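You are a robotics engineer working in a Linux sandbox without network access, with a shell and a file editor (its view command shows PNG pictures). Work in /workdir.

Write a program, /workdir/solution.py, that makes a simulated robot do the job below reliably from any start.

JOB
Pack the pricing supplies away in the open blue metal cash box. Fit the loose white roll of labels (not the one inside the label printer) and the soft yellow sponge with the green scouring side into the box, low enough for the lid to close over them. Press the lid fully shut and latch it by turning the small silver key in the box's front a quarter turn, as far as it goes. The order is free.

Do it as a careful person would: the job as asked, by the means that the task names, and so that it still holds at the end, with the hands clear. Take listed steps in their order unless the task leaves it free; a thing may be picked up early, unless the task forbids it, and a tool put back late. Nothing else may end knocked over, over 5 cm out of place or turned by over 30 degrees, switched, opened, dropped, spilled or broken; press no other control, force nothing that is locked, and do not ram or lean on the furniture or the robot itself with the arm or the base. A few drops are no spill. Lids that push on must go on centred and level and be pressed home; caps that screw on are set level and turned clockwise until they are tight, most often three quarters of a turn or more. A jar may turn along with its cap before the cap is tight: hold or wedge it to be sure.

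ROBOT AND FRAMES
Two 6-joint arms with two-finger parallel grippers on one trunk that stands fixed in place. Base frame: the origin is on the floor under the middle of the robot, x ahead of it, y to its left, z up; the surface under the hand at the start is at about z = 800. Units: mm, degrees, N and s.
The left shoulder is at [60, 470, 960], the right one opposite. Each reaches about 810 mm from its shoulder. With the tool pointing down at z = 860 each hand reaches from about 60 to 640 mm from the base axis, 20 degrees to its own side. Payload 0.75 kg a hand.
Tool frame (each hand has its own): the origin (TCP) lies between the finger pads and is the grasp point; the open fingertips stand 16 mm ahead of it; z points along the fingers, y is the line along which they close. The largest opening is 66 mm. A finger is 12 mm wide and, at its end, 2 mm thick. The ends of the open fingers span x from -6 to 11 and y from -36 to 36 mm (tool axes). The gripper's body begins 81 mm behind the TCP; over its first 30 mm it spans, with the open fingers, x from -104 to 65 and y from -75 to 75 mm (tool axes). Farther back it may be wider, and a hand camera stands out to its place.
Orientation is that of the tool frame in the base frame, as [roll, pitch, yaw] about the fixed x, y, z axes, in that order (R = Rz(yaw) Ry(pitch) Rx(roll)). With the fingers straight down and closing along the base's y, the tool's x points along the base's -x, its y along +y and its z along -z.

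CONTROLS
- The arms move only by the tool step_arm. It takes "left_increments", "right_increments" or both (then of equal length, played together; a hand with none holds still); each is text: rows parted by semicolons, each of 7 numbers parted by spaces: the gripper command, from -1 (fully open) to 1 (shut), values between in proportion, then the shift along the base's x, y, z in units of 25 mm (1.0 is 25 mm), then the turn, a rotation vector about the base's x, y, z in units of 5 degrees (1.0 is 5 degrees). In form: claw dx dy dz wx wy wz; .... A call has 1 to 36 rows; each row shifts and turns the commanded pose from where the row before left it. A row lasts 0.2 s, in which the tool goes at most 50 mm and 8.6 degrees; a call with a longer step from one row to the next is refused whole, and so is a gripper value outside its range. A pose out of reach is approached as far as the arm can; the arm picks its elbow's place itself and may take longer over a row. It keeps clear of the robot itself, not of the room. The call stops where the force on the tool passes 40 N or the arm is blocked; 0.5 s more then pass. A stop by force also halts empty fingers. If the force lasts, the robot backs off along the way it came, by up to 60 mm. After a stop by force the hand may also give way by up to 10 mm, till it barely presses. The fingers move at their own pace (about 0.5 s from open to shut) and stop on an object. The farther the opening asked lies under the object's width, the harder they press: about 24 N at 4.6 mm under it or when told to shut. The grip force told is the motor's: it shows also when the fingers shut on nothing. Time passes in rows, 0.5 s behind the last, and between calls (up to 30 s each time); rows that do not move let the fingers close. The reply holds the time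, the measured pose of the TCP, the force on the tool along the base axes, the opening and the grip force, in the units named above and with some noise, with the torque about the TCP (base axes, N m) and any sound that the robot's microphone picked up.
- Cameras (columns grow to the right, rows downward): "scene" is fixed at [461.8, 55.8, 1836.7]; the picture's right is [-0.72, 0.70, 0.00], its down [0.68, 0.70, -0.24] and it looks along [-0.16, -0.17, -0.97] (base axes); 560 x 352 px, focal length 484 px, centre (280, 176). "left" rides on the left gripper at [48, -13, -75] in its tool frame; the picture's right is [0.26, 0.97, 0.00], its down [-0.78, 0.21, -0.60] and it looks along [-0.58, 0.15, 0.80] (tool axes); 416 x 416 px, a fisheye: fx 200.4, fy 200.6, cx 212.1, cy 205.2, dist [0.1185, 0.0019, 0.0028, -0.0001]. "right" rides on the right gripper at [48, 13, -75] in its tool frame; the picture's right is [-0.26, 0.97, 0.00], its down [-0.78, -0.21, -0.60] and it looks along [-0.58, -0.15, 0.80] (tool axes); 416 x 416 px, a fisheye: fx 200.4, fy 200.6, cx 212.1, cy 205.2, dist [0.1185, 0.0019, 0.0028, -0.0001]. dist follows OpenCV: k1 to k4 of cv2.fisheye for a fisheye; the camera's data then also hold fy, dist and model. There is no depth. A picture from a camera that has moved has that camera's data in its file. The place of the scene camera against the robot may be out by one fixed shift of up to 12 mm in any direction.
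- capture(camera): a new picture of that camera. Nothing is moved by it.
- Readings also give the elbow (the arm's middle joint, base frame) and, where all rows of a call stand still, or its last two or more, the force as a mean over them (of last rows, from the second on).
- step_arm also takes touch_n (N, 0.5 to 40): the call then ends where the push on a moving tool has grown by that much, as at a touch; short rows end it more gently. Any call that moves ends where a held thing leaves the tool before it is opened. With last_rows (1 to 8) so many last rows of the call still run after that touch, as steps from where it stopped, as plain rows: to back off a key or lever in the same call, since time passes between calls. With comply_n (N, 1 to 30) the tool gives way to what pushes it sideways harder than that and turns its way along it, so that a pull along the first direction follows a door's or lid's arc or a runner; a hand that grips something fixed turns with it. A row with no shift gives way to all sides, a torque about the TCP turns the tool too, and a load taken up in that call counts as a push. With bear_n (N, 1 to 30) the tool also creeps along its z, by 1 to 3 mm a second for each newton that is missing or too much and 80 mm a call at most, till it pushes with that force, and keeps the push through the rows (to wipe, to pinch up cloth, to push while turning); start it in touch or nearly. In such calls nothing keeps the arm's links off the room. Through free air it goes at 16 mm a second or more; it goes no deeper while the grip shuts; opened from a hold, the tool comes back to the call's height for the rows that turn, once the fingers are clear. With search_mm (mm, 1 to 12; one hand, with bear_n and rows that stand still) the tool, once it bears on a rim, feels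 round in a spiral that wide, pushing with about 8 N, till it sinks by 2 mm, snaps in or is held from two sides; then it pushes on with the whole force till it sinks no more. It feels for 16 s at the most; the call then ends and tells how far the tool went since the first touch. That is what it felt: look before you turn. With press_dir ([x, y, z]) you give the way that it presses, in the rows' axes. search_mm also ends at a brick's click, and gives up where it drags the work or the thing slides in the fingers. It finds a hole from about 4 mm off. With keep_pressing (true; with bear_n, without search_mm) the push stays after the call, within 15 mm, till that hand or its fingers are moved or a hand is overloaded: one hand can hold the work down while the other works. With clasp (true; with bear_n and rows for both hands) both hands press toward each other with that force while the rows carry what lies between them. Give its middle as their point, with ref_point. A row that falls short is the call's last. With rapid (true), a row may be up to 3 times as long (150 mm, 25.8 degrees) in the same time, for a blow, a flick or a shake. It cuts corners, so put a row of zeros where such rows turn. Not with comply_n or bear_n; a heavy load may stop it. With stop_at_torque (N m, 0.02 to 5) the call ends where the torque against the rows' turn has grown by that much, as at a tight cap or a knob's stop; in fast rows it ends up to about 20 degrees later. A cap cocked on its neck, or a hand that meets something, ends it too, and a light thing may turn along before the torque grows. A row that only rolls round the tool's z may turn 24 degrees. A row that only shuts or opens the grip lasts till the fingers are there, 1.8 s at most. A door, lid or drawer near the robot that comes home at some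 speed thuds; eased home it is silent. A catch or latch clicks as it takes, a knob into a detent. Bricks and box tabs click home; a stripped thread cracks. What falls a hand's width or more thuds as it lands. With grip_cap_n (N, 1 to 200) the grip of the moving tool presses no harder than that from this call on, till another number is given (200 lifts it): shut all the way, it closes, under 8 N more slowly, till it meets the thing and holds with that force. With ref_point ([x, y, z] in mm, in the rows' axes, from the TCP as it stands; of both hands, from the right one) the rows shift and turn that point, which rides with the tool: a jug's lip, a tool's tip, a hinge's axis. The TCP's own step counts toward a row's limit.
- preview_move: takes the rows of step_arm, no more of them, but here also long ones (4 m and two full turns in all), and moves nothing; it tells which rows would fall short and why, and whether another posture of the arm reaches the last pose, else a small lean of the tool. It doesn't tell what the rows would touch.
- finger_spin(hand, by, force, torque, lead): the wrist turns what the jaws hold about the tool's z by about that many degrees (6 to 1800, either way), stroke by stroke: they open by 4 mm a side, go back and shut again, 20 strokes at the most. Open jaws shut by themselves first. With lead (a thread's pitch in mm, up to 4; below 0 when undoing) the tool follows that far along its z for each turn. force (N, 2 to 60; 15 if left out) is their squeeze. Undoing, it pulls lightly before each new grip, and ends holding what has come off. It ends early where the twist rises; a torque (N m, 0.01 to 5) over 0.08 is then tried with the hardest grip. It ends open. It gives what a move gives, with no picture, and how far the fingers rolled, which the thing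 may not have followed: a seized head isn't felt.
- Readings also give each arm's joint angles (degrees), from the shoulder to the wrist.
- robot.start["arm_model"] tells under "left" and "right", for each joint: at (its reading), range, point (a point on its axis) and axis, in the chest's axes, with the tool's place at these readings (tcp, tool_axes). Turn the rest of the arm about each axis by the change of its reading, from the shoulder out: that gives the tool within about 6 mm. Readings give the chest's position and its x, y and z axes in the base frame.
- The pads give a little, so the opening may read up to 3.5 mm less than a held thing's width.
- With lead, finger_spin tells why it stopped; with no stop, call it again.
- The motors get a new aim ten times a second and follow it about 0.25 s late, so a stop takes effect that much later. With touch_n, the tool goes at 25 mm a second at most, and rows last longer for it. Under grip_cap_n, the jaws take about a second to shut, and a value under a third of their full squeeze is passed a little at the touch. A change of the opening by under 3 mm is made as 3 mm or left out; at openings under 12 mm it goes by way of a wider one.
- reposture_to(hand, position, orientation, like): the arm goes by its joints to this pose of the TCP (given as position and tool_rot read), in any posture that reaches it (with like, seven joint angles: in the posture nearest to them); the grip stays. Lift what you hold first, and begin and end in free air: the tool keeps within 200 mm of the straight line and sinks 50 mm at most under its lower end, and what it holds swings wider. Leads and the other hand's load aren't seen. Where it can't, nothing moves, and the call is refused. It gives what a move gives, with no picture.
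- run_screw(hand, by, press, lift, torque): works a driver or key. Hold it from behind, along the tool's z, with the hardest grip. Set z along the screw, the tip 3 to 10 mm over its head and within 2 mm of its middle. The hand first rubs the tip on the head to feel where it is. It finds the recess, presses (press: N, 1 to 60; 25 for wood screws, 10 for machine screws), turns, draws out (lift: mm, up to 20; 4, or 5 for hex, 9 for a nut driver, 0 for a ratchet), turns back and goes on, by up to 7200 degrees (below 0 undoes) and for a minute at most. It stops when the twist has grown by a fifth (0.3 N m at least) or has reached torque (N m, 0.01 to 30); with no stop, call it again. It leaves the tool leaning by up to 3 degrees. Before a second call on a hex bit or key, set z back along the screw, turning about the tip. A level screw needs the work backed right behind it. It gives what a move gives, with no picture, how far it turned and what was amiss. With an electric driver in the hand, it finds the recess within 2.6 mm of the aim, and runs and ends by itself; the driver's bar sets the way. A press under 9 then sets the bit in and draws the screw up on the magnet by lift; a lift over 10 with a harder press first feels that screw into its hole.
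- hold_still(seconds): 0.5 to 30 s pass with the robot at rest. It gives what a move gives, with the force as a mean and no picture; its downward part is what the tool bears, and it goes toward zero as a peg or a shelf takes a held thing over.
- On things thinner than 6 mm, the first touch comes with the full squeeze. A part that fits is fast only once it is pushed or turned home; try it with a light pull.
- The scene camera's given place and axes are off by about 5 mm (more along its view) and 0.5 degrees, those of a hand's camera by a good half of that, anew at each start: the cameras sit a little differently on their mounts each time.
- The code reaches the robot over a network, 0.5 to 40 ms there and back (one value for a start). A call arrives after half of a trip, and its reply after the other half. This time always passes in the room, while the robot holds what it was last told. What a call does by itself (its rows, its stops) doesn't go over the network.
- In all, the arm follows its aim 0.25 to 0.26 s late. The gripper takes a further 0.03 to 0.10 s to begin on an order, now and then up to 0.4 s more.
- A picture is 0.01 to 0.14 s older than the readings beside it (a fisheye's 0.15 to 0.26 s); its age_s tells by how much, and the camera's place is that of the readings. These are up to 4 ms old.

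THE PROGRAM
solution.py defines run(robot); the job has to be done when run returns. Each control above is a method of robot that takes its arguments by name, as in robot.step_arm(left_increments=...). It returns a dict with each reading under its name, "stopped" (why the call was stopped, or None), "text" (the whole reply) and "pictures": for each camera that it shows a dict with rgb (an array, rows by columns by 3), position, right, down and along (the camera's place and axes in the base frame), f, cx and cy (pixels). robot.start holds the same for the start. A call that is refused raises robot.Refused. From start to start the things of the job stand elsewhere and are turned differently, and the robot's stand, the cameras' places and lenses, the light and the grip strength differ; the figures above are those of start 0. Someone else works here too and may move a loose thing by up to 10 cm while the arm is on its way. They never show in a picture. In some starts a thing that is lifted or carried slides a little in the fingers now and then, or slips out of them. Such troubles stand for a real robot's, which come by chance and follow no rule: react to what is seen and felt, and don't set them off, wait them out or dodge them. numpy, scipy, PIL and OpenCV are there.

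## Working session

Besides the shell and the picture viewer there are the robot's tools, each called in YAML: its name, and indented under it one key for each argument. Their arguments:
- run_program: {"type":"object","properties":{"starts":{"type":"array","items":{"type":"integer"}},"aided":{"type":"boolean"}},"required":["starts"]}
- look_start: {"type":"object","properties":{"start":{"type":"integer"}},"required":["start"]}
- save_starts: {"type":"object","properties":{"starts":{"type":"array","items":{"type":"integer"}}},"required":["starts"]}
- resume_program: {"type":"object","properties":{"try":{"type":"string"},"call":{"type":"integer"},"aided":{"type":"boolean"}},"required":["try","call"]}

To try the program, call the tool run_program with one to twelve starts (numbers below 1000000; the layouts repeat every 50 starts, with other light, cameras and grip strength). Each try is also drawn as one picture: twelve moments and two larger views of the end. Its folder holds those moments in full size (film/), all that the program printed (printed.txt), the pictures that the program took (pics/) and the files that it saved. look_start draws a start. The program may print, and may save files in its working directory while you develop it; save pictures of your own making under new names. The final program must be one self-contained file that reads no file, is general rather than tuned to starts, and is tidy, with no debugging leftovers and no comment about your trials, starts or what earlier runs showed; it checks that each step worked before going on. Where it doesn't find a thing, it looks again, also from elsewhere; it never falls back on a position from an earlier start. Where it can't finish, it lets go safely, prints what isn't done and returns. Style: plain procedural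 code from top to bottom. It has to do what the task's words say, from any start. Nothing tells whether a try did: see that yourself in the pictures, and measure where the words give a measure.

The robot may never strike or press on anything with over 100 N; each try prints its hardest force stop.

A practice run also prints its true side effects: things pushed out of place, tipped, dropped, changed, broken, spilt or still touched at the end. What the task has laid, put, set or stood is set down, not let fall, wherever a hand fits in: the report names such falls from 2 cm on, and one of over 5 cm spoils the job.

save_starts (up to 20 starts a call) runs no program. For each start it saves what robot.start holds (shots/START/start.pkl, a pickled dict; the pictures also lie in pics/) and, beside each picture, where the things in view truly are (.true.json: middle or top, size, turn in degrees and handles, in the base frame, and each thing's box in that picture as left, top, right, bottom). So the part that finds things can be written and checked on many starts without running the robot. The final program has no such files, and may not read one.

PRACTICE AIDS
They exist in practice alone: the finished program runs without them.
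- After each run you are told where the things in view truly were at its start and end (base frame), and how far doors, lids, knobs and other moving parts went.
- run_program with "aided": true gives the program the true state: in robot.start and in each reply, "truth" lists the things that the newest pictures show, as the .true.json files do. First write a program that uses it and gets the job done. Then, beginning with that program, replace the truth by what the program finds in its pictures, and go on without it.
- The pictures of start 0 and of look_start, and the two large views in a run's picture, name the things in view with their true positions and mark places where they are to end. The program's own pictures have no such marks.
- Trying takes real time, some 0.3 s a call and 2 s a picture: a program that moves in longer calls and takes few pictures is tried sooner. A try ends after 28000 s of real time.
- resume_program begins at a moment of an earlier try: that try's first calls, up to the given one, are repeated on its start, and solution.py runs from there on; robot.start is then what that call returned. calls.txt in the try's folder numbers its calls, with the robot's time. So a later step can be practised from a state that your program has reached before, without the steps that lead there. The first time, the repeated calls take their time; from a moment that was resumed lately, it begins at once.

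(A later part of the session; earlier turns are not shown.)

```bash
cd /workdir; ls; ls dev runs; wc -l dev/p*.py; cat dev/b.sh; cat dev/p1_core.py
```

```text
dev
pics
runs
shots
solution.py
start0
dev:
a.png
b.sh
base.py
ds.pkl
e1.py
e2.py
e3.py
e4.py
e5.py
e6.py
e7.py
e8.py
e_common.py
geo.py
lib.py
logger.py
m_left_0.png
m_left_12.png
m_left_24.png
m_right_0.png
m_right_12.png
m_right_24.png
m_scene_0.png
m_scene_12.png
m_scene_24.png
mklib.sh
mont.py
p1_core.py
p2_arm.py
p3_see.py
p4_things.py
p5_plan.py
p6_find.py
p7_pack.py
replay.py
sheet.py
summ.py
t1.py
t10.py
t11.py
t12.py
t2.py
t3.py
t4.py
t5.py
t6.py
t7.py
t8.py
t9.py
v_core.py

runs:
003_start0
004_start0
004_start1
004_start3
005_start1
006_start0
007_start0
008_start1
009_start1
010_start1
011_start3
012_start9
013_start9
  250 dev/p1_core.py
  194 dev/p2_arm.py
  116 dev/p3_see.py
   82 dev/p4_things.py
  207 dev/p5_plan.py
  108 dev/p6_find.py
   80 dev/p7_pack.py
 1037 total
#!/bin/bash
cd /workdir; cat dev/p[0-9]_*.py > dev/lib.py; cat dev/lib.py "$@" dev/logger.py > solution.py
import numpy as np
import cv2
from scipy.spatial.transform import Rotation

TABLE = 800.0
UP = np.array([0.0, 0.0, 1.0])

# Box frame: origin on the table under its middle, x toward the hinge, y to the left.
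BOX_X, BOX_Y, BOX_H, HINGE_H, LID_H, LID_OPEN = 85.0, 125.0, 52.0, 53.0, 30.0, 105.0
KEY = np.array([-108.0, 0.0, 27.0])
ROLL_R, ROLL_H, CORE_R = 29.0, 62.0, 12.0
SPONGE = np.array([46.5, 31.5, 31.0])  # half its length, half its width, its height
FLOOR = 3.0
CARRY = 72.0  # how high a thing is lifted to pass over the box's wall


# ---------------------------------------------------------------- geometry

def unit(v):
    v = np.asarray(v, float)
    return v / (np.linalg.norm(v, axis=-1, keepdims=True) + 1e-12)


def turn(degrees):
    return cv2.Rodrigues(np.radians(np.asarray(degrees, float)))[0]


def turn_of(R):
    return np.degrees(Rotation.from_matrix(R).as_rotvec())


def frame(p=(0, 0, 0), R=None):
    T = np.eye(4)
    T[:3, 3] = p
    if R is not None:
        T[:3, :3] = R
    return T


def inv(T):
    return frame(-T[:3, :3].T @ T[:3, 3], T[:3, :3].T)


def apply(T, points):
    return np.asarray(points, float) @ T[:3, :3].T + T[:3, 3]


def nudge(x):
    return frame(x[:3], turn(x[3:6]))


def axes(z, y):
    z = unit(z)
    y = unit(np.asarray(y, float) - z * np.dot(y, z))
    return np.column_stack([np.cross(y, z), y, z])


def flat(x, y, yaw, z=TABLE):
    return frame([x, y, z], turn([0, 0, yaw]))


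def yaw_of(v):
    return np.degrees(np.arctan2(v[1], v[0]))


def lid_frame(angle):
    """Lid in the box frame: origin on the hinge, the shut lid lies along -x."""
    return frame([BOX_X, 0, HINGE_H], turn([0, angle, 0]))


# ---------------------------------------------------------------- pictures

def camera_frame(pic):
    u, _, v = np.linalg.svd(np.column_stack([pic["right"], pic["down"], pic["along"]]))
    return frame(pic["position"], u @ v)


def project(pic, X):
    if pic.get("model") == "fisheye":
        r = np.hypot(X[..., 0], X[..., 1]) + 1e-9
        t = np.minimum(np.arctan2(r, X[..., 2]), 1.7)
        k = pic["dist"]
        s = t * (1 + k[0] * t**2 + k[1] * t**4 + k[2] * t**6 + k[3] * t**8) / r
    else:
        s = 1 / np.maximum(X[..., 2], 1.0)
    return np.stack([pic["cx"] + pic["f"] * X[..., 0] * s,
                     pic["cy"] + pic.get("fy", pic["f"]) * X[..., 1] * s], -1)


def rays(pic, uv):
    uv = np.asarray(uv, float)
    x = (uv[..., 0] - pic["cx"]) / pic["f"]
    y = (uv[..., 1] - pic["cy"]) / pic.get("fy", pic["f"])
    if pic.get("model") != "fisheye":
        return unit(np.stack([x, y, np.ones_like(x)], -1))
    d = np.hypot(x, y) + 1e-9
    t, k = d.copy(), pic["dist"]
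    for _ in range(8):
        t -= ((t * (1 + k[0] * t**2 + k[1] * t**4 + k[2] * t**6 + k[3] * t**8) - d)
              / (1 + 3 * k[0] * t**2 + 5 * k[1] * t**4 + 7 * k[2] * t**6 + 9 * k[3] * t**8))
    return np.stack([x / d * np.sin(t), y / d * np.sin(t), np.cos(t)], -1)


def on_level(pic, camera, uv, z):
    d = rays(pic, uv) @ camera[:3, :3].T
    return camera[:3, 3] + d * ((z - camera[2, 3]) / np.minimum(d[..., 2], -1e-3))[..., None]


def sample(image, uv):
    uv = np.asarray(uv, np.float32)
    shape = uv.shape[:-1]
    uv = uv.reshape(-1, shape[-1], 2)
    out = cv2.remap(image, uv[..., 0], uv[..., 1], cv2.INTER_LINEAR, borderMode=cv2.BORDER_CONSTANT)
    return out.reshape(shape + image.shape[2:])


def prepare(pic):
    """Adds the colour measures that the searches use."""
    rgb = cv2.GaussianBlur(pic["rgb"].astype(np.float32), (0, 0), 0.6)
    r, g, b = rgb[..., 0], rgb[..., 1], rgb[..., 2]
    view = dict(pic, smooth=rgb, camera=camera_frame(pic))
    view["blue"] = np.clip(((b - g - 0.5 * np.abs(g - r)) / (b + 25) - 0.09) / 0.22, 0, 1)
    view["green"] = np.clip(((g - np.maximum(r, b)) / (g + 15) - 0.07) / 0.18, 0, 1)
    view["yellow"] = np.clip(((np.minimum(r, g) - b) / (g + 25) - 0.15) / 0.2, 0, 1) \
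        * np.clip(((g + 3) / (r + 3) - 0.72) / 0.08, 0, 1)
    view["free"] = np.zeros(r.shape, np.float32)
    view["free"][2:-2, 2:-2] = 1
    if pic.get("model") == "fisheye":
        rows, cols = np.indices(r.shape)
        view["free"][np.hypot(cols - pic["cx"], rows - pic["cy"]) > 232] = 0
    return view


def cover(view, points, grow=0):
    """Mask of the convex hull of points given in the camera frame."""
    points = np.asarray(points, float)
    pairs = np.linspace(points[:, None], points[None, :], 5).reshape(-1, 3)
    hull = cv2.convexHull(np.clip(project(view, pairs), -3000, 3000).astype(np.float32))
    mask = np.zeros(view["free"].shape, np.uint8)
    cv2.fillConvexPoly(mask, np.int32(np.round(hull)), 1)
    if grow:
        mask = cv2.dilate(mask, cv2.getStructuringElement(cv2.MORPH_ELLIPSE, (2 * grow + 1,) * 2))
    return mask > 0


# ---------------------------------------------------------------- fitting outlines

def find_edges(view, measure, uv, normal, reach):
    """Along each outward normal: where the measure drops, to a fraction of a pixel."""
    t = np.arange(-reach - 4, reach + 4.01, 0.5)
    line = uv[:, None] + t[None, :, None] * normal[:, None]
    values, free = sample(measure, line), sample(view["free"], line)
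    total = np.cumsum(np.pad(values, ((0, 0), (1, 0))), 1)
    k = np.arange(8, len(t) - 8)
    drop = (total[:, k] - total[:, k - 5] - total[:, k + 6] + total[:, k + 1]) / 5
    usable = np.minimum(np.minimum(free[:, k - 5], free[:, k + 5]), free[:, k]) > 0.99
    best = np.argmax(drop * usable * np.exp(-0.5 * (t[k] / reach) ** 2), 1)
    rows = np.arange(len(uv))
    strength = (drop * usable)[rows, best]
    fine = np.arange(-3, 3.01, 0.5)
    colours = sample(view["smooth"], uv[:, None] + (t[k][best][:, None] + fine)[..., None] * normal[:, None])
    way = colours[:, :3].mean(1) - colours[:, -3:].mean(1)
    slope = np.maximum(-np.diff(np.einsum("ijk,ik->ij", colours, unit(way)), axis=1), 0) ** 2 + 1e-9
    offset = t[k][best] + (slope * (fine[1:] - 0.25)).sum(1) / slope.sum(1)
    return offset, strength, sample(view["free"], uv[None])[0] > 0.99


def fit_outline(view, measure, outline, place, x, doubt, reaches, least=0.25):
    """Moves a model till its outline lies on the picture's edges.

    outline(x) gives model points, points a little along the outline and points inside it;
    place(x, points) takes them to the camera frame. doubt is the spread or covariance of x.
    """
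    size = len(x)
    x = np.append(np.asarray(x, float), 0.0)  # the last value is the blur's shift of all edges
    prior, doubt = x.copy(), np.asarray(doubt, float)
    trust = np.diag(np.append(np.zeros(size), 4.0))
    trust[:size, :size] = np.linalg.inv(doubt if doubt.ndim == 2 else np.diag(doubt**2))
    failed = dict(x=prior[:size], share=0.0, count=0)
    for reach in reaches:
        points, ahead, inside = outline(x[:size])
        if len(points) < 8:
            return failed
        uv = project(view, place(x[:size], points))
        along = unit(project(view, place(x[:size], ahead)) - uv)
        normal = np.stack([along[:, 1], -along[:, 0]], 1)
        outward = (normal * (uv - project(view, place(x[:size], inside)))).sum(1) > 0
        normal *= np.where(outward, 1, -1)[:, None]
        offset, strength, seen = find_edges(view, measure, uv, normal, reach)
        good = strength > least
        if good.sum() < 8:
            return failed
        goal, normal, points = (uv + offset[:, None] * normal)[good], normal[good], points[good]

        def misses(x):
            return ((project(view, place(x[:size], points)) - goal) * normal).sum(1) + x[size]

        scale = max(0.7, reach / 4)
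        for _ in range(4):
            miss = misses(x)
            J = np.stack([misses(x + 0.01 * e) - miss for e in np.eye(size + 1)], 1) / 0.01
            w = 1 / (1 + (miss / (1.5 * scale)) ** 2) ** 2 / (2.0 * scale) ** 2
            H = J.T @ (J * w[:, None]) + trust
            x = x - np.linalg.solve(H, J.T @ (w * miss) + trust @ (x - prior))
    near = np.abs(misses(x)) < 1.3
    return dict(x=x[:size], share=near.sum() / max(seen.sum(), near.sum(), 1), count=int(near.sum()),
                cov=np.linalg.inv(H)[:size, :size], edges=goal[near])


def block_outline(low, high, eye, step=6.0):
    """Outline of a block seen from eye, both in the block's frame."""
    low, high = np.asarray(low, float), np.asarray(high, float)
    points, ahead = [], []
    for a in range(3):
        b, c = (a + 1) % 3, (a + 2) % 3
        for vb, faces_b in ((low[b], eye[b] < low[b]), (high[b], eye[b] > high[b])):
            for vc, faces_c in ((low[c], eye[c] < low[c]), (high[c], eye[c] > high[c])):
                if faces_b != faces_c:
                    s = np.arange(low[a] + 3, high[a] - 2.9, step)
                    p = np.zeros((len(s), 3))
                    p[:, a], p[:, b], p[:, c] = s, vb, vc
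                    points.append(p)
                    ahead.append(p + np.eye(3)[a])
    if not points:
        return np.zeros((3, 0, 3))
    points = np.vstack(points)
    return np.array([points, np.vstack(ahead), points + unit((low + high) / 2 - points)])


def hits_block(low, high, eye, ways):
    ways = np.where(np.abs(ways) < 1e-9, 1e-9, ways)
    a, b = (np.asarray(low) - eye) / ways, (np.asarray(high) - eye) / ways
    leave = np.maximum(a, b).min(-1)
    return (np.minimum(a, b).max(-1) < leave) & (leave > 0)


def box_blocks(angle):
    return [(np.eye(4), np.array([-BOX_X, -BOX_Y, 0]), np.array([BOX_X, BOX_Y, BOX_H])),
            (lid_frame(angle), np.array([-2 * BOX_X, -BOX_Y, 0]), np.array([0, BOX_Y, LID_H]))]


def box_outline(eye, angle):
    """Outline of body and lid together, in the box frame."""
    blocks, parts = box_blocks(angle), []
    for (T, low, high), (other, other_low, other_high) in (blocks, blocks[::-1]):
        part = apply(T, block_outline(low, high, apply(inv(T), eye)))
        beyond = apply(inv(other), 3 * part[0] - 2 * part[2])
        other_eye = apply(inv(other), eye)
        parts.append(part[:, ~hits_block(other_low, other_high, other_eye, beyond - other_eye)])
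    return np.concatenate(parts, 1)
```

```bash
cd /workdir; cat dev/p2_arm.py; cat dev/p3_see.py
```

```text
# ---------------------------------------------------------------- the arms

HANDS = ("left", "right")
JOINTS = [0, 1, 3, 4, 5, 6]
FRICTION = np.array([0.12, 1.0, 0.38, 0.15, 0.12, 0.15])  # degrees by which a joint trails its aim
TOOL_AXES = np.array([[0.0, 0, 1], [0, 1, 0], [-1, 0, 0]])
TIP = np.array([3.0, 0.0, 15.0])
X, Y, Z = np.eye(3)

arms = {}
world = {}


class Trouble(Exception):
    """A step did not work out."""


def set_up(robot):
    """The belief holds, for each arm, 6 joint offsets, 4 sags and 3 camera turns; then the box's pose."""
    world.clear()
    arm_doubt = [1.2, 0.7, 0.7, 2.0, 2.0, 2.2, 0.05, 0.1, 0.4, 0.4, 0.3, 0.3, 0.3]
    world.update(robot=robot, lid=LID_OPEN, things={}, scene_shift=np.zeros(3), belief=np.zeros(30),
                 cov=np.diag(np.square(arm_doubt * 2 + [15.0, 15.0, 1.5, 2.0])))
    for index, hand in enumerate(HANDS):
        model = robot.start["arm_model"][hand]
        shoulder, elbow, wrist = np.array(model["point"])[[1, 3, 5]]
        upper, fore = elbow - shoulder, wrist - elbow
        side = 1 if hand == "right" else -1
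        eye = np.array([-0.577, -0.153 * side, 0.8025])
        across = np.array([-0.256 * side, 0.9667, 0.0])
        arms[hand] = dict(
            side=side, part=slice(13 * index, 13 * index + 13), limits=np.array(model["range"])[JOINTS],
            shoulder=shoulder + robot.start["chest position"], upper=np.linalg.norm(upper),
            fore=np.linalg.norm(fore), hand=np.linalg.norm(model["tcp"] - wrist),
            crank=model["at"][3] - np.degrees(np.arccos(unit(upper) @ unit(fore))),
            nominal=frame([48.2, 12.8 * side, -75.5], axes(eye, np.cross(eye, across))), mounts=[],
            aim=read_frame(robot.start, hand), droop=np.zeros(6), way=np.zeros(6), grip=-1.0, tuned=False)
        arms[hand]["mount"] = arms[hand]["nominal"]
    take_readings(robot.start)


def read_frame(reply, hand):
    return frame(reply[hand + "_position"],
                 Rotation.from_euler("xyz", reply[hand + "_tool_rot"], degrees=True).as_matrix())


def take_readings(reply):
    for hand, arm in arms.items():
        told = np.array(reply[hand + "_joint angles"])[JOINTS]
        q = inverse(hand, read_frame(reply, hand), told)
        arm["q"] = q if q is not None and np.abs(q - told).max() < 1 else told
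        arm["width"] = reply[hand + "_width"]
        arm["force"] = np.array(reply.get(hand + "_mean force", reply[hand + "_force"]))
    return reply


def forward(hand, q):
    """Tool frame, elbow, wrist and the joints' axes at these angles."""
    arm = arms[hand]
    swing = turn(Z * arm["side"] * q[0])
    elbow = arm["shoulder"] + arm["upper"] * (swing @ turn(Y * (q[1] - 90 + arm["crank"])))[:, 0]
    fore = swing @ turn(Y * (q[1] + q[2] - 90))
    wrist = elbow + arm["fore"] * fore[:, 0]
    rolled = fore @ turn(X * arm["side"] * q[3])
    R = rolled @ turn(Y * q[4]) @ turn(X * arm["side"] * q[5]) @ TOOL_AXES
    hinges = np.array([Z * arm["side"], swing[:, 1], swing[:, 1], fore[:, 0] * arm["side"],
                       rolled[:, 1], R[:, 2] * arm["side"]])
    return frame(wrist + arm["hand"] * R[:, 2], R), elbow, wrist, hinges


def inverse(hand, T, like=None):
    arm = arms[hand]
    d = T[:3, 3] - arm["hand"] * T[:3, 2] - arm["shoulder"]
    a, b, span = arm["upper"], arm["fore"], np.linalg.norm(d)
    if not 20 < span < a + b:
        return None
    bend = np.degrees(np.arccos((span**2 - a**2 - b**2) / (2 * a * b)))
    rise = np.degrees(np.arcsin(d[2] / span) + np.arccos((span**2 + a**2 - b**2) / (2 * a * span)))
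    first = [arm["side"] * yaw_of(d), 90 - arm["crank"] - rise, bend + arm["crank"]]
    W = (turn(Z * yaw_of(d)) @ turn(Y * (first[1] + first[2] - 90))).T @ T[:3, :3] @ TOOL_AXES.T
    last = np.degrees([arm["side"] * np.arctan2(W[1, 0], -W[2, 0]), np.arccos(np.clip(W[0, 0], -1, 1)),
                       arm["side"] * np.arctan2(W[0, 1], W[0, 2])])
    options = np.array([first + list(last), first + list(last * [1, -1, 1] + [180, 0, 180])])
    options[:, [3, 5]] = (options[:, [3, 5]] + 180) % 360 - 180
    return options[0 if like is None else np.argmin(np.abs(options - like).sum(1))]


def joint_errors(hand, q, belief):
    """By how much the links lie off the motors' angles: offsets, and sag under the arm's weight."""
    values = belief[arms[hand]["part"]]
    T, elbow, wrist, hinges = forward(hand, q)
    shoulder, palm = arms[hand]["shoulder"], 0.6 * wrist + 0.4 * T[:3, 3]
    moments = np.array([1.3 * (elbow - shoulder) / 2 + (elbow + wrist) / 2 + 1.1 * palm - 2.1 * shoulder,
                        (wrist - elbow) / 2 + 1.1 * (palm - elbow), 1.1 * (palm - wrist), 1.1 * (palm - wrist)])
    torques = (np.cross(moments, -0.0098 * Z) * hinges[1:5]).sum(1)
    return values[:6] + np.concatenate([[0], values[6:10] * (torques - [6.5, 2.5, 0, 0]), [0]])


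def tool(hand, q=None, belief=None):
    """Where the tool truly is."""
    q = arms[hand]["q"] if q is None else q
    return forward(hand, q + joint_errors(hand, q, world["belief"] if belief is None else belief))[0]


def angles_for(hand, T):
    """Motor angles that truly bring the tool to T; None where the arm can't take them well."""
    q = inverse(hand, T)
    if q is None:
        return None
    q = q - joint_errors(hand, q, world["belief"])
    low, high = arms[hand]["limits"].T
    return q if np.all(q > low + 4) and np.all(q < high - 4) and q[2] > 28 and q[4] > 10 else None


def send(hand, aims, rest, **options):
    arm, rows = arms[hand], []
    for aim in aims:
        shift = aim[:3, 3] - arm["aim"][:3, 3]
        twist = turn_of(aim[:3, :3] @ arm["aim"][:3, :3].T)
        parts = int(max(np.linalg.norm(shift) / 48, np.linalg.norm(twist) / 8.2)) + 1
        rows += [[arm["grip"], *(shift / 25 / parts), *(twist / 5 / parts)]] * parts
        arm["aim"] = aim
    rows += [[arm["grip"], 0, 0, 0, 0, 0, 0]] * rest
    calls = (len(rows) - 1) // 36 + 1
    for chunk in np.array_split(np.array(rows), calls):
        text = "; ".join(" ".join("%.4f" % value for value in row) for row in chunk)
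        reply = take_readings(world["robot"].step_arm(**{hand + "_increments": text}, **options))
        if reply["stopped"]:
            break
    if reply["stopped"]:
        arm["aim"], arm["way"] = read_frame(reply, hand), np.zeros(6)
    return reply


def follow(hand, path, free=True, rest=1, **options):
    """Drives through motor angles, leading each joint by its friction."""
    arm, aims = arms[hand], []
    mark = arm["q"].copy()
    for q in path:
        moved = np.abs(q - mark) > 0.12
        arm["way"] = np.where(moved, np.sign(q - mark), arm["way"])
        mark = np.where(moved, q, mark)
        aims.append(forward(hand, q + arm["droop"] + arm["way"] * FRICTION)[0])
    reply = send(hand, aims, rest, **options)
    if free and not reply["stopped"]:
        miss = path[-1] - arm["q"]
        if abs(arm["q"][4]) < 25:  # with a nearly straight wrist only the sum of its two rolls tells
            miss[[3, 5]] = (miss[3] + miss[5]) / 2
        arm["droop"] = np.clip(arm["droop"] + miss, -5, 5)
    return reply


def between(A, B, step):
    """Poses on the straight way from A to B, step mm apart at most."""
    twist = turn_of(B[:3, :3] @ A[:3, :3].T)
    count = int(max(np.linalg.norm(B[:3, 3] - A[:3, 3]) / step, np.linalg.norm(twist) / min(6, step / 2))) + 1
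    return [frame(A[:3, 3] + (B[:3, 3] - A[:3, 3]) * t, turn(twist * t) @ A[:3, :3])
            for t in np.arange(1, count + 1) / count]


def path_through(hand, poses):
    path = [angles_for(hand, T) for T in poses]
    if any(q is None for q in path) or np.abs(np.diff(path, axis=0)).max(initial=0) > 60:
        return None
    return path


def line(hand, goals, step=15.0, **options):
    """Straight moves through the goals."""
    poses = [tool(hand)]
    for goal in goals:
        poses += between(poses[-1], goal, step)
    path = path_through(hand, poses[1:])
    if path is None:
        raise Trouble("the %s arm can't reach that far" % hand)
    return follow(hand, path, **options)


def settle(hand, goal, within=1.2, tries=4):
    for _ in range(tries):
        if np.linalg.norm(tool(hand)[:3, 3] - goal[:3, 3]) < within:
            break
        line(hand, [goal])


def set_fingers(hand, width, **options):
    arms[hand]["grip"] = float(np.clip(1 - width / 33, -1, 1))
    return send(hand, [], 3, **options)


def shifted(T, shift):
    return frame(T[:3, 3] + shift, T[:3, :3])


# ---------------------------------------------------------------- seeing the fingers and the box

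FINGER_NEAR = [(-6.6, -30), (-2.5, 16.0), (8.1, 15.7), (24.4, -30)]  # x, z of the open finger's outline
FINGER_FAR = [(-10.7, -30), (-1.5, 14.2), (8.5, 14.2), (22.4, -30)]


def measure_mount(hand, view):
    """Finds from the open fingers' outline how the camera sits on the hand."""
    arm, parts = arms[hand], []
    for corners, y in ((FINGER_NEAR, 33 * arm["side"]), (FINGER_FAR, -33 * arm["side"])):
        c = np.array([[x, y, z] for x, z in corners])
        for a, b, t in ((c[0], c[1], np.linspace(0, 0.93, 14)), (c[1], c[2], np.linspace(0.25, 0.75, 5)),
                        (c[3], c[2], np.linspace(0, 0.9, 14))):
            p = a + (b - a) * t[:, None]
            parts.append([p, p + unit(b - a), p + unit(c.mean(0) - p)])
    outline = np.concatenate(parts, 1)
    dark = np.clip((105 - view["smooth"].max(2)) / 45, 0, 1) * (1 - view["blue"])
    fit = fit_outline(view, dark, lambda x: outline, lambda x, p: apply(inv(shifted(arm["nominal"], x)), p),
                      np.zeros(3), [3, 3, 3], (14, 14, 8, 4, 2, 2))
    if fit["share"] > 0.7:
        arm["mounts"].append(fit["x"])
        arm["mount"] = shifted(arm["nominal"], np.median(arm["mounts"], 0))


def finger_blocks(width):
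    """Corner points of the fingers and their carriages, in the tool frame."""
    blocks = []
    for s in (1, -1):
        blocks.append([[x, s * (width / 2 + y), z] for x, y, z in (
            (-2, 0, 16), (8, 0, 16), (8, 2, 16), (-2, 2, 16), (-13, 0, -56), (30, 0, -56), (30, 22, -50), (-13, 22, -50))])
        blocks.append([[x, s * (width / 2 + y), z] for x in (-12, 33) for y in (0, 32) for z in (-52, -80)])
    return np.array(blocks)


def eye_frame(hand, belief):
    """The hand's pose as its camera has it; the camera itself is this times the mount."""
    return tool(hand, None, belief) @ frame(R=turn(belief[arms[hand]["part"]][10:]))


def look(camera, pic=None):
    view = prepare(pic or world["robot"].capture(camera=camera)["pictures"][camera])
    view["hand"] = camera if camera in HANDS else None
    hidden = view["smooth"].max(2) < 60
    if view["hand"]:
        arm = arms[camera]
        if arm["width"] > 65 and len(arm["mounts"]) < 7:
            measure_mount(camera, view)
        view["camera"] = eye_frame(camera, world["belief"]) @ arm["mount"]
        hidden = np.any([cover(view, apply(inv(arm["mount"]), block), 7)
                         for block in finger_blocks(arm["width"])], 0) & (view["smooth"].max(2) < 110)
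    else:
        view["camera"] = shifted(view["camera"], world["scene_shift"])
    view["free"][hidden & (view["blue"] < 0.5) & (view["green"] < 0.5)] = 0
    return view


def box_frame(belief=None):
    x, y, yaw, rise = (world["belief"] if belief is None else belief)[26:]
    return flat(x, y, yaw, TABLE + rise)


def search_box(view):
    """Lays the box over the picture's blue at many places and turns; gives the best as x, y, yaw."""
    across = np.linspace(-BOX_Y + 6, BOX_Y - 6, 9)
    body = [[x, y, BOX_H] for x in np.linspace(-BOX_X + 6, BOX_X - 6, 7) for y in across]
    lid = [[-a, y, LID_H / 2] for a in np.linspace(20, 2 * BOX_X - 6, 5) for y in across]
    points = np.vstack([body, apply(lid_frame(world["lid"]), lid)])
    votes = cv2.GaussianBlur((view["blue"] - 0.4) * view["free"], (0, 0), 1.5)
    places = np.mgrid[300:721:10, -350:351:10, 0:1].reshape(3, -1).T
    best, to_camera = (0.15, None), inv(view["camera"])
    for yaw in np.arange(-30, 31, 5):
        scores = sample(votes, project(view, apply(to_camera, places[:, None] + apply(flat(0, 0, yaw), points)))).mean(1)
        if scores.max() > best[0]:
            best = (scores.max(), [*places[scores.argmax(), :2], yaw])
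    return best[1]


def fit_box_from_above(view, guess):
    def outline(x):
        return box_outline(apply(inv(flat(*x)), view["camera"][:3, 3]), world["lid"])

    return fit_outline(view, view["blue"], outline, lambda x, p: apply(inv(view["camera"]) @ flat(*x), p),
                       [*guess, TABLE], [30, 30, 10, 15], (12, 8, 5, 3, 3))


def doubt_box(spread, yaw_spread):
    world["cov"][[26, 27, 28], [26, 27, 28]] += np.square([spread, spread, yaw_spread])


def sight_box(view):
    """Fits the box in a hand's picture, and learns from it the box's place and the arm's errors."""
    hand, belief, cov = view["hand"], world["belief"], world["cov"]
    mount = arms[hand]["mount"]

    def seen_from_box(belief):
        return inv(box_frame(belief)) @ eye_frame(hand, belief)

    expected = seen_from_box(belief)
    changes = [inv(expected) @ seen_from_box(belief + 0.01 * e) for e in np.eye(len(belief))]
    J = np.array([[*T[:3, 3], *turn_of(T[:3, :3])] for T in changes]).T / 0.01
    spread = J @ cov @ J.T + np.diag(np.square([1.5] * 3 + [0.4] * 3))
    fit = max((fit_outline(view, view["blue"],
                           lambda x: box_outline((expected @ nudge(x) @ mount)[:3, 3], world["lid"]),
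                           lambda x, p: apply(inv(expected @ nudge(x) @ mount), p), np.zeros(6), spread, reaches)
               for reaches in ((30, 30, 20, 12, 6, 3, 3), (12, 8, 5, 3, 3))), key=lambda fit: fit["count"])
    view["box_fit"] = fit
    if fit["share"] < 0.6 or fit["count"] < 40 or fit["x"] @ np.linalg.solve(spread, fit["x"]) > 60:
        return None
    gain = cov @ J.T @ np.linalg.inv(spread)
    world["belief"] = belief + gain @ fit["x"]
    world["cov"] = cov - gain @ (spread - fit["cov"]) @ gain.T
    eye = eye_frame(hand, world["belief"])
    view["camera"] = eye @ mount
    return eye @ inv(expected @ nudge(fit["x"]))
```

```bash
cd /workdir; cat dev/p4_things.py dev/p5_plan.py dev/p6_find.py
```

```text
# ---------------------------------------------------------------- seeing the roll and the sponge

def overhead(view, z, window, step):
    """Points on a level within window (x from, x to, y from, y to), and their pixels."""
    grid = np.mgrid[window[0]:window[1]:step, window[2]:window[3]:step, z:z + 1][..., 0].transpose(1, 2, 0)
    return grid, project(view, apply(inv(view["camera"]), grid))


def offsets(step, reach=75):
    return np.mgrid[-(reach // step):reach // step + 1, -(reach // step):reach // step + 1] * float(step)


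def mean_over(image, mask):
    return cv2.filter2D(image, -1, (mask / mask.sum()).astype(np.float32))


def circle(radius, z, count=36):
    a = np.linspace(0, 2 * np.pi, count, endpoint=False)
    return np.array([np.column_stack([r * np.cos(a + da), r * np.sin(a + da), np.full(count, z)])
                     for r, da in ((radius, 0), (radius, 0.05), (radius - 1, 0))])


def find_standing_roll(view, window, floor):
    """A dark core in an even white ring that is brighter than its surroundings."""
    grid, uv = overhead(view, floor + ROLL_H, window, 3)
    white, r = sample(view["smooth"].min(2), uv), np.hypot(*offsets(3, 45))
    ring = (r > 17) & (r < 25)
    level = mean_over(white, ring) + 10
    score = (cv2.erode(white, ring.astype(np.uint8)) - mean_over(white, r < 8)) / level
    score *= np.clip((level / (mean_over(white, (r > 33) & (r < 45)) + 10) - 0.95) / 0.2, 0, 1)
    best = np.unravel_index(score.argmax(), score.shape)
    if score[best] < 0.3:
        return None
    dark = np.clip(1 - view["smooth"].min(2) / level[best], 0, 1)
    fit = fit_outline(dict(view, free=np.ones_like(dark)), dark, lambda x: circle(CORE_R, ROLL_H),
                      lambda x, p: apply(inv(view["camera"]), p + [x[0], x[1], floor]),
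                      grid[best][:2], [8, 8], (6, 3, 2), 0.15)
    if fit["share"] < 0.6:
        return None
    return dict(pose=flat(*fit["x"], 0, floor), half=np.array([ROLL_R, ROLL_R]), height=ROLL_H, round=True,
                score=score[best], share=fit["share"])


def search_block(view, measure, window, z, half):
    """The place and turn at which a rectangle is best filled, with little around it."""
    grid, uv = overhead(view, z, window, 4)
    free, image = sample(view["free"], uv), sample(measure * view["free"], uv)
    u, v = offsets(4)
    best = (0.0, None)
    for yaw in range(0, 180, 10):
        c, s = np.cos(np.radians(yaw)), np.sin(np.radians(yaw))
        out = np.maximum(np.abs(c * u + s * v) - half[0], np.abs(c * v - s * u) - half[1])
        inside, around = out < -2, (out > 4) & (out < 16)
        score = (mean_over(image, inside) / np.maximum(mean_over(free, inside), 0.7)
                 - 1.2 * mean_over(image, around) / np.maximum(mean_over(free, around), 0.5))
        if score.max() > best[0]:
            best = (score.max(), [*grid[np.unravel_index(score.argmax(), score.shape)][:2], yaw])
    return best


def find_sponge(view, window, floor):
    """A green or yellow block, flat or on its long side."""
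    measure = np.maximum(view["green"], view["yellow"])
    length, width, thick = SPONGE
    for half, height, top in (((length, width), thick, view["green"]), ((length, width), thick, measure),
                              ((length, thick / 2), 2 * width, measure)):
        score, guess = search_block(view, top, window, floor + height - 4, half)
        if score < 0.65:
            continue

        def outline(x):
            eye = apply(inv(flat(*x)), view["camera"][:3, 3])
            return block_outline([-half[0], -half[1], 2], [*half, height], eye, 4.0)

        fit = fit_outline(view, measure, outline, lambda x, p: apply(inv(view["camera"]) @ flat(*x), p),
                          [*guess, floor], [12, 12, 10, 2], (12, 8, 4, 3))
        if fit["share"] > 0.5:
            return dict(pose=flat(*fit["x"][:3], floor), dz=fit["x"][3]-floor, half=np.array(half), height=height, round=False,
                        score=score, share=fit["share"])
    return None


# ---------------------------------------------------------------- keeping clear

def cage(*rings):
    """Points on the edges of a body given by its cross-sections (x from, x to, y from, y to, z)."""
    corners = np.array([[[x0, y0, z], [x1, y0, z], [x1, y1, z], [x0, y1, z]] for x0, x1, y0, y1, z in rings], float)
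    starts = np.vstack([*corners, *corners[:-1]])
    ends = np.vstack([*np.roll(corners, 1, 1), *corners[1:]])
    return np.vstack([np.linspace(a, b, int(np.linalg.norm(b - a) / 9) + 2)[:-1] for a, b in zip(starts, ends)]
                     + [corners[-1]])


FINGER = cage((-2, 8, 0, 2, 16), (-6, 14, 0, 9, -2), (-22, 31, 0, 25, -42), (-18, 28, 0, 25, -76))
BODY = np.vstack([cage((-23, 23, -76, 76, -76), (-23, 23, -76, 76, -97)),
                  cage((30, 66, -23, 23, -72), (30, 66, -23, 23, -90)),
                  cage((-112, -62, -24, 24, -100), (-112, -35, -24, 24, -135)),
                  cage((-35, 30, -25, 25, -90), (-35, 35, -35, 35, -220))])


def hand_points(width):
    finger = FINGER + Y * width / 2
    return np.vstack([finger, finger * [1, -1, 1], BODY])


def block_gap(points, low, high):
    out = np.maximum(np.asarray(low) - points, points - np.asarray(high))
    return (np.linalg.norm(np.maximum(out, 0), axis=1) + np.minimum(out.max(1), 0)).min()


def thing_points(thing):
    """Points on a thing's outside, in its own frame."""
    if thing["round"]:
        return np.vstack([circle(ROLL_R, z, 20)[0] for z in (0, ROLL_H)])
    x, y = thing["half"]
    return cage((-x, x, -y, y, 0), (-x, x, -y, y, thing["height"]))


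def gap_to_things(points, but=None):
    return min([block_gap(apply(inv(thing["pose"]), points), [*-thing["half"], 0], [*thing["half"], thing["height"]])
                for name, thing in world["things"].items() if name != but] + [100.0])


def gap_to_box(points):
    points = apply(inv(box_frame()), points)
    out = np.abs(points[:, :2]) - [BOX_X, BOX_Y]
    beside = np.linalg.norm(np.maximum(out, 0), axis=1) - np.minimum(out.max(1) + 2, 0)
    walls = np.hypot(beside, np.maximum(points[:, 2] - BOX_H, 0)).min()
    lid = block_gap(apply(inv(lid_frame(world["lid"])), points), [-2 * BOX_X - 8, -BOX_Y, 0], [0, BOX_Y, LID_H])
    return min(walls, lid)


def room(T, width, but=None):
    """The gripper's least distance from the box, the things and, but for its fingers, the table."""
    points = apply(T, hand_points(width))
    return min(gap_to_box(points), gap_to_things(points, but), apply(T, BODY)[:, 2].min() - box_frame()[2, 3])


def clutter_under(T):
    """How much of the gripper would stand before other coloured things in the scene's picture."""
    view = world["scene"]
    points = apply(T, hand_points(66))
    return sample(view["clutter"], project(view, apply(inv(view["camera"]), points))[None]).mean()


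def strain(hand, poses):
    """Grows as the arm nears its limits at one of these poses; infinite where it can't reach."""
    path = [angles_for(hand, T) for T in poses]
    if any(q is None for q in path) or np.abs(np.diff(path, axis=0)).max(initial=0) > 120:
        return np.inf
    return max(np.maximum([48 - q[2], 30 - q[4], q[4] - 108, abs(q[3]) - 120, abs(q[5]) - 120], 0)
               @ [0.4, 0.5, 0.3, 0.2, 0.2] for q in path)


def rest_pose(hand):
    return frame([240, -400 * arms[hand]["side"], 1060], axes(-Z, Y))


def travel(hand, goal, step=35.0, load=None):
    """Goes through free air by the simplest route that keeps clear; load gives a held thing's points."""
    arm, start = arms[hand], tool(hand)
    points = hand_points(arm["width"])
    points = points if load is None else np.vstack([points, load])

    def gap(T):
        placed = apply(T, points)
        return min(gap_to_box(placed), placed[:, 2].min() - TABLE - 60)

    needed, best = min(25, gap(start) - 3, gap(goal) - 3), (-np.inf, None)
    middle = frame([270, -220 * arm["side"], 1040], axes(-Z, Y))
    back, ahead = shifted(start, -70 * start[:3, 2]), shifted(goal, -70 * goal[:3, 2])
    for stops in ([], [shifted(start, 50 * Z), shifted(goal, 50 * Z)], [back, ahead], [middle], [back, middle, ahead],
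                  [shifted(start, 50 * Z), middle, shifted(goal, [-50, 0, 50])]):
        corners = [arm["q"]] + [angles_for(hand, T) for T in stops + [goal]]
        if any(q is None for q in corners):
            continue
        path = []
        for a, b in zip(corners, corners[1:]):
            length = np.linalg.norm(np.diff([tool(hand, q)[:3, 3] for q in np.linspace(a, b, 5)], axis=0), axis=1).sum()
            path += list(np.linspace(a, b, int(max(length, 5 * np.abs(b - a).max()) / step) + 2)[1:])
        least = min(gap(tool(hand, q)) for q in path)
        if least > best[0]:
            best = (least, path)
        if least >= needed:
            break
    if best[0] < min(needed, 5):
        raise Trouble("the %s arm finds no free way" % hand)
    reply = follow(hand, best[1], rest=2)
    if reply["stopped"]:
        raise Trouble("the %s arm was stopped: %s" % (hand, reply["stopped"]))


def park(hand):
    if np.linalg.norm(tool(hand)[:3, 3] - rest_pose(hand)[:3, 3]) > 40:
        travel(hand, rest_pose(hand))


# ---------------------------------------------------------------- planning a carry

def tip_height(thing):
    return max(8.0, thing["height"] - 38)


def grip_frame(thing, tilt, flip):
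    """The tool in the thing's frame, leaning back along the thing's length."""
    R = axes(turn(Y * -tilt) @ -Z, Y * flip)
    return frame(Z * tip_height(thing) - R @ (TIP - 12 * Z) - 12 * R[2, 2] * Z, R)


def hover(thing, grip, above):
    """The gripping pose raised till the fingertips are this far above the thing."""
    return shifted(grip, Z * (thing["height"] - tip_height(thing) + above))


def inside_box(thing, pose):
    """By how much a thing at this pose (in the box frame) keeps off the walls and the lock."""
    points = apply(pose, thing_points(thing))
    lock = block_gap(points * [1, 1, 0], [-BOX_X, -22, 0], [-BOX_X + 26, 22, 0])
    return min((np.array([BOX_X, BOX_Y]) - 2 - np.abs(points[:, :2])).min(), lock)


def tightness(gap):
    return 0.25 * max(0, 23 - gap) ** 2


def best_pick(hand, name, grip, near=None):
    """The cost and the thing's frame for the best way to take it with this grip."""
    thing, options = world["things"][name], []
    outward = yaw_of(thing["pose"][:3, 3] - arms[hand]["shoulder"])
    for yaw in range(0, 360, 20 if thing["round"] else 180):
        pose = thing["pose"] @ flat(0, 0, yaw, 0)
        T = pose @ grip
        cost = strain(hand, [T, hover(thing, T, 70), shifted(T, CARRY * Z)])
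        if np.isfinite(cost):
            cost += 0.5 * tightness(min(room(T, 66, name), room(hover(thing, T, 10), 66, name)))
            cost += 80 * clutter_under(T) + 3 * abs(np.sin(np.radians(yaw_of(pose[:3, 0]) - outward))) * thing["round"]
            cost += 0.03 * np.linalg.norm(turn_of(T[:3, :3] @ (rest_pose(hand) if near is None else near)[:3, :3].T))
            options.append((cost, yaw, pose))
    return min(options)[::2] if options else (np.inf, None)


def spots_in_box(name):
    """Places for the thing in its half of the box, in the box frame, each with a cost."""
    thing, box = world["things"][name], box_frame()
    for x, y, yaw in np.mgrid[-32:15:14, 48:85:12, -120:121:15].reshape(3, -1).T:
        spot = flat(x, -y if name == "roll" else y, yaw, FLOOR)
        margin = min(inside_box(thing, spot), gap_to_things(apply(box @ spot, thing_points(thing)), name), y - 32)
        if margin > 10:
            yield spot, max(0, 22 - margin) + 0.01 * abs(yaw)


def spots_between_hands(name):
    """Free places on the table before the box that both hands reach."""
    thing, box = world["things"][name], box_frame()
    for x, y, yaw in np.mgrid[-250:-169:20, -60:61:30, -120:121:20].reshape(3, -1).T:
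        pose = flat(box[0, 3] + x, y, yaw, box[2, 3])
        points = apply(pose, thing_points(thing))
        if points[:, 0].min() > 230 and min(gap_to_box(points) - 35, gap_to_things(points, name)) > 30:
            yield inv(box) @ pose, 0.05 * abs(y - box[1, 3])


def best_place(hand, name, grip, spots):
    """The cost and the spot for the best way to set the thing down with this grip."""
    options = []
    for spot, cost in spots:
        T = box_frame() @ spot @ grip
        if inverse(hand, shifted(T, CARRY * Z)) is not None:
            cost += strain(hand, [T, shifted(T, CARRY * Z)])
            if np.isfinite(cost):
                cost += tightness(min(room(T, 66, name), room(shifted(T, CARRY * Z), 66, name)))
                options.append((cost, len(options), spot))
    return min(options)[::2] if options else (np.inf, None)


def best_carry(name, spots):
    """The cost, the hand and the grip with which the thing is best brought to one of the spots."""
    best = (np.inf, None, None)
    for tilt in (0, 12, 24, 34, 44):
        for hand in HANDS:
            for flip in (1, -1):
                grip = grip_frame(world["things"][name], tilt, flip)
                cost = 0.4 * tilt + 6 * (flip < 0) + best_pick(hand, name, grip)[0]
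                if cost < best[0]:
                    cost += best_place(hand, name, grip, spots)[0]
                if cost < best[0]:
                    best = (cost, hand, grip)
    return best


# ---------------------------------------------------------------- finding things

def move_box_belief(x, y, yaw):
    world["belief"] = np.concatenate([world["belief"][:26], [x, y, yaw], world["belief"][29:]])
    world["cov"] = world["cov"].copy()
    doubt_box(15, 3)


def box_from_above(view):
    guess = search_box(view)
    fit = fit_box_from_above(view, guess) if guess else dict(share=0)
    return fit["x"] if fit["share"] > 0.3 else None


def sight(hand):
    """The box as this hand sees it now, also if it was moved; None if it can't be made out."""
    view = look(hand)
    box = sight_box(view)
    for camera in (hand, "scene"):
        if box is None:
            guess = search_box(view) if camera == hand else box_from_above(look("scene"))
            if guess is not None:
                kept = world["belief"], world["cov"]
                move_box_belief(*guess[:3])
                box = sight_box(view)
                if box is None:
                    world["belief"], world["cov"] = kept
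    return box


def viewpoints(hand):
    """Reachable poses from which the hand's camera sees the whole box."""
    box, side = box_frame(), arms[hand]["side"]
    for swing, distance, pitch, roll in ((10, 270, 45, 0), (45, 250, 60, 25), (45, 260, 54, -30), (15, 235, 42, 10),
                                         (55, 300, 52, 0), (35, 310, 46, -20), (60, 330, 48, 25), (25, 340, 42, 10)):
        d = box[:3, :3] @ turn(Z * swing * side) @ turn(Y * pitch) @ X
        T = frame(apply(box, [-10, 0, 0]) - distance * d, axes(d, np.cross(Z, d)) @ turn(Z * roll * side))
        if strain(hand, [T]) < 8:
            yield T


def take_turn(hand):
    """Puts the other hand away. At a hand's first turn, learns its errors from views of the box."""
    park(HANDS[hand == "left"])
    if arms[hand]["tuned"]:
        return
    set_fingers(hand, 66)
    seen = 0
    for T in viewpoints(hand):
        travel(hand, T)
        seen += sight(hand) is not None
        if seen == 4:
            break
    if seen < 2:
        raise Trouble("the %s hand's camera doesn't make out the box" % hand)
    arms[hand]["tuned"] = True


def look_over_table():
    """Takes the scene's picture with both hands away; notes the box and what else stands about."""
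    for hand in HANDS:
        park(hand)
    view = look("scene")
    found = box_from_above(view)
    if found is not None:
        shift = box_frame()[:3, 3] - found[[0, 1, 3]]
        if not world["scene_shift"].any() and any(arm["tuned"] for arm in arms.values()) and np.hypot(*shift[:2]) < 30:
            world["scene_shift"] = shift
            view["camera"] = shifted(view["camera"], shift)
        elif np.hypot(*shift[:2]) > 15:
            move_box_belief(*found[:3])
    high, low = view["smooth"].max(2), view["smooth"].min(2)
    clutter = ((high - low) / (high + 20) > 0.35) & (view["blue"] < 0.3)
    view["clutter"] = cv2.GaussianBlur(cv2.dilate(clutter.astype(np.float32), np.ones((7, 7))), (0, 0), 3)
    world["scene"] = view
    return view


def find_thing(name, view, window):
    thing = (find_standing_roll if name == "roll" else find_sponge)(view, window, box_frame()[2, 3] + 1)
    if thing:
        world["things"][name] = thing
    return thing


def around(point, reach):
    return point[0] - reach, point[0] + reach, point[1] - reach, point[1] + reach


def locate(name):
    """Looks for a thing from above, then with the hands' cameras along the table."""
    view = look_over_table()
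    x, y = box_frame()[:2, 3]
    table = (130, x + 190, y - 560, y + 520)
    thing = find_thing(name, view, table)
    for hand in HANDS[::-1] if name == "roll" else HANDS:
        for ahead, aside in ((260, 330), (300, 150), (380, 380), (200, 460)):
            if thing is None:
                take_turn(hand)
                travel(hand, frame([ahead, -aside * arms[hand]["side"], 1040], axes([0.45, 0, -1], Y)))
                thing = find_thing(name, look(hand), table)
    if thing is None:
        world["things"].pop(name, None)
        raise Trouble("the %s is nowhere to be seen" % name)
    view["clutter"][cover(view, apply(inv(view["camera"]) @ thing["pose"], thing_points(thing)[::4]), 14)] = 0
    return thing
```

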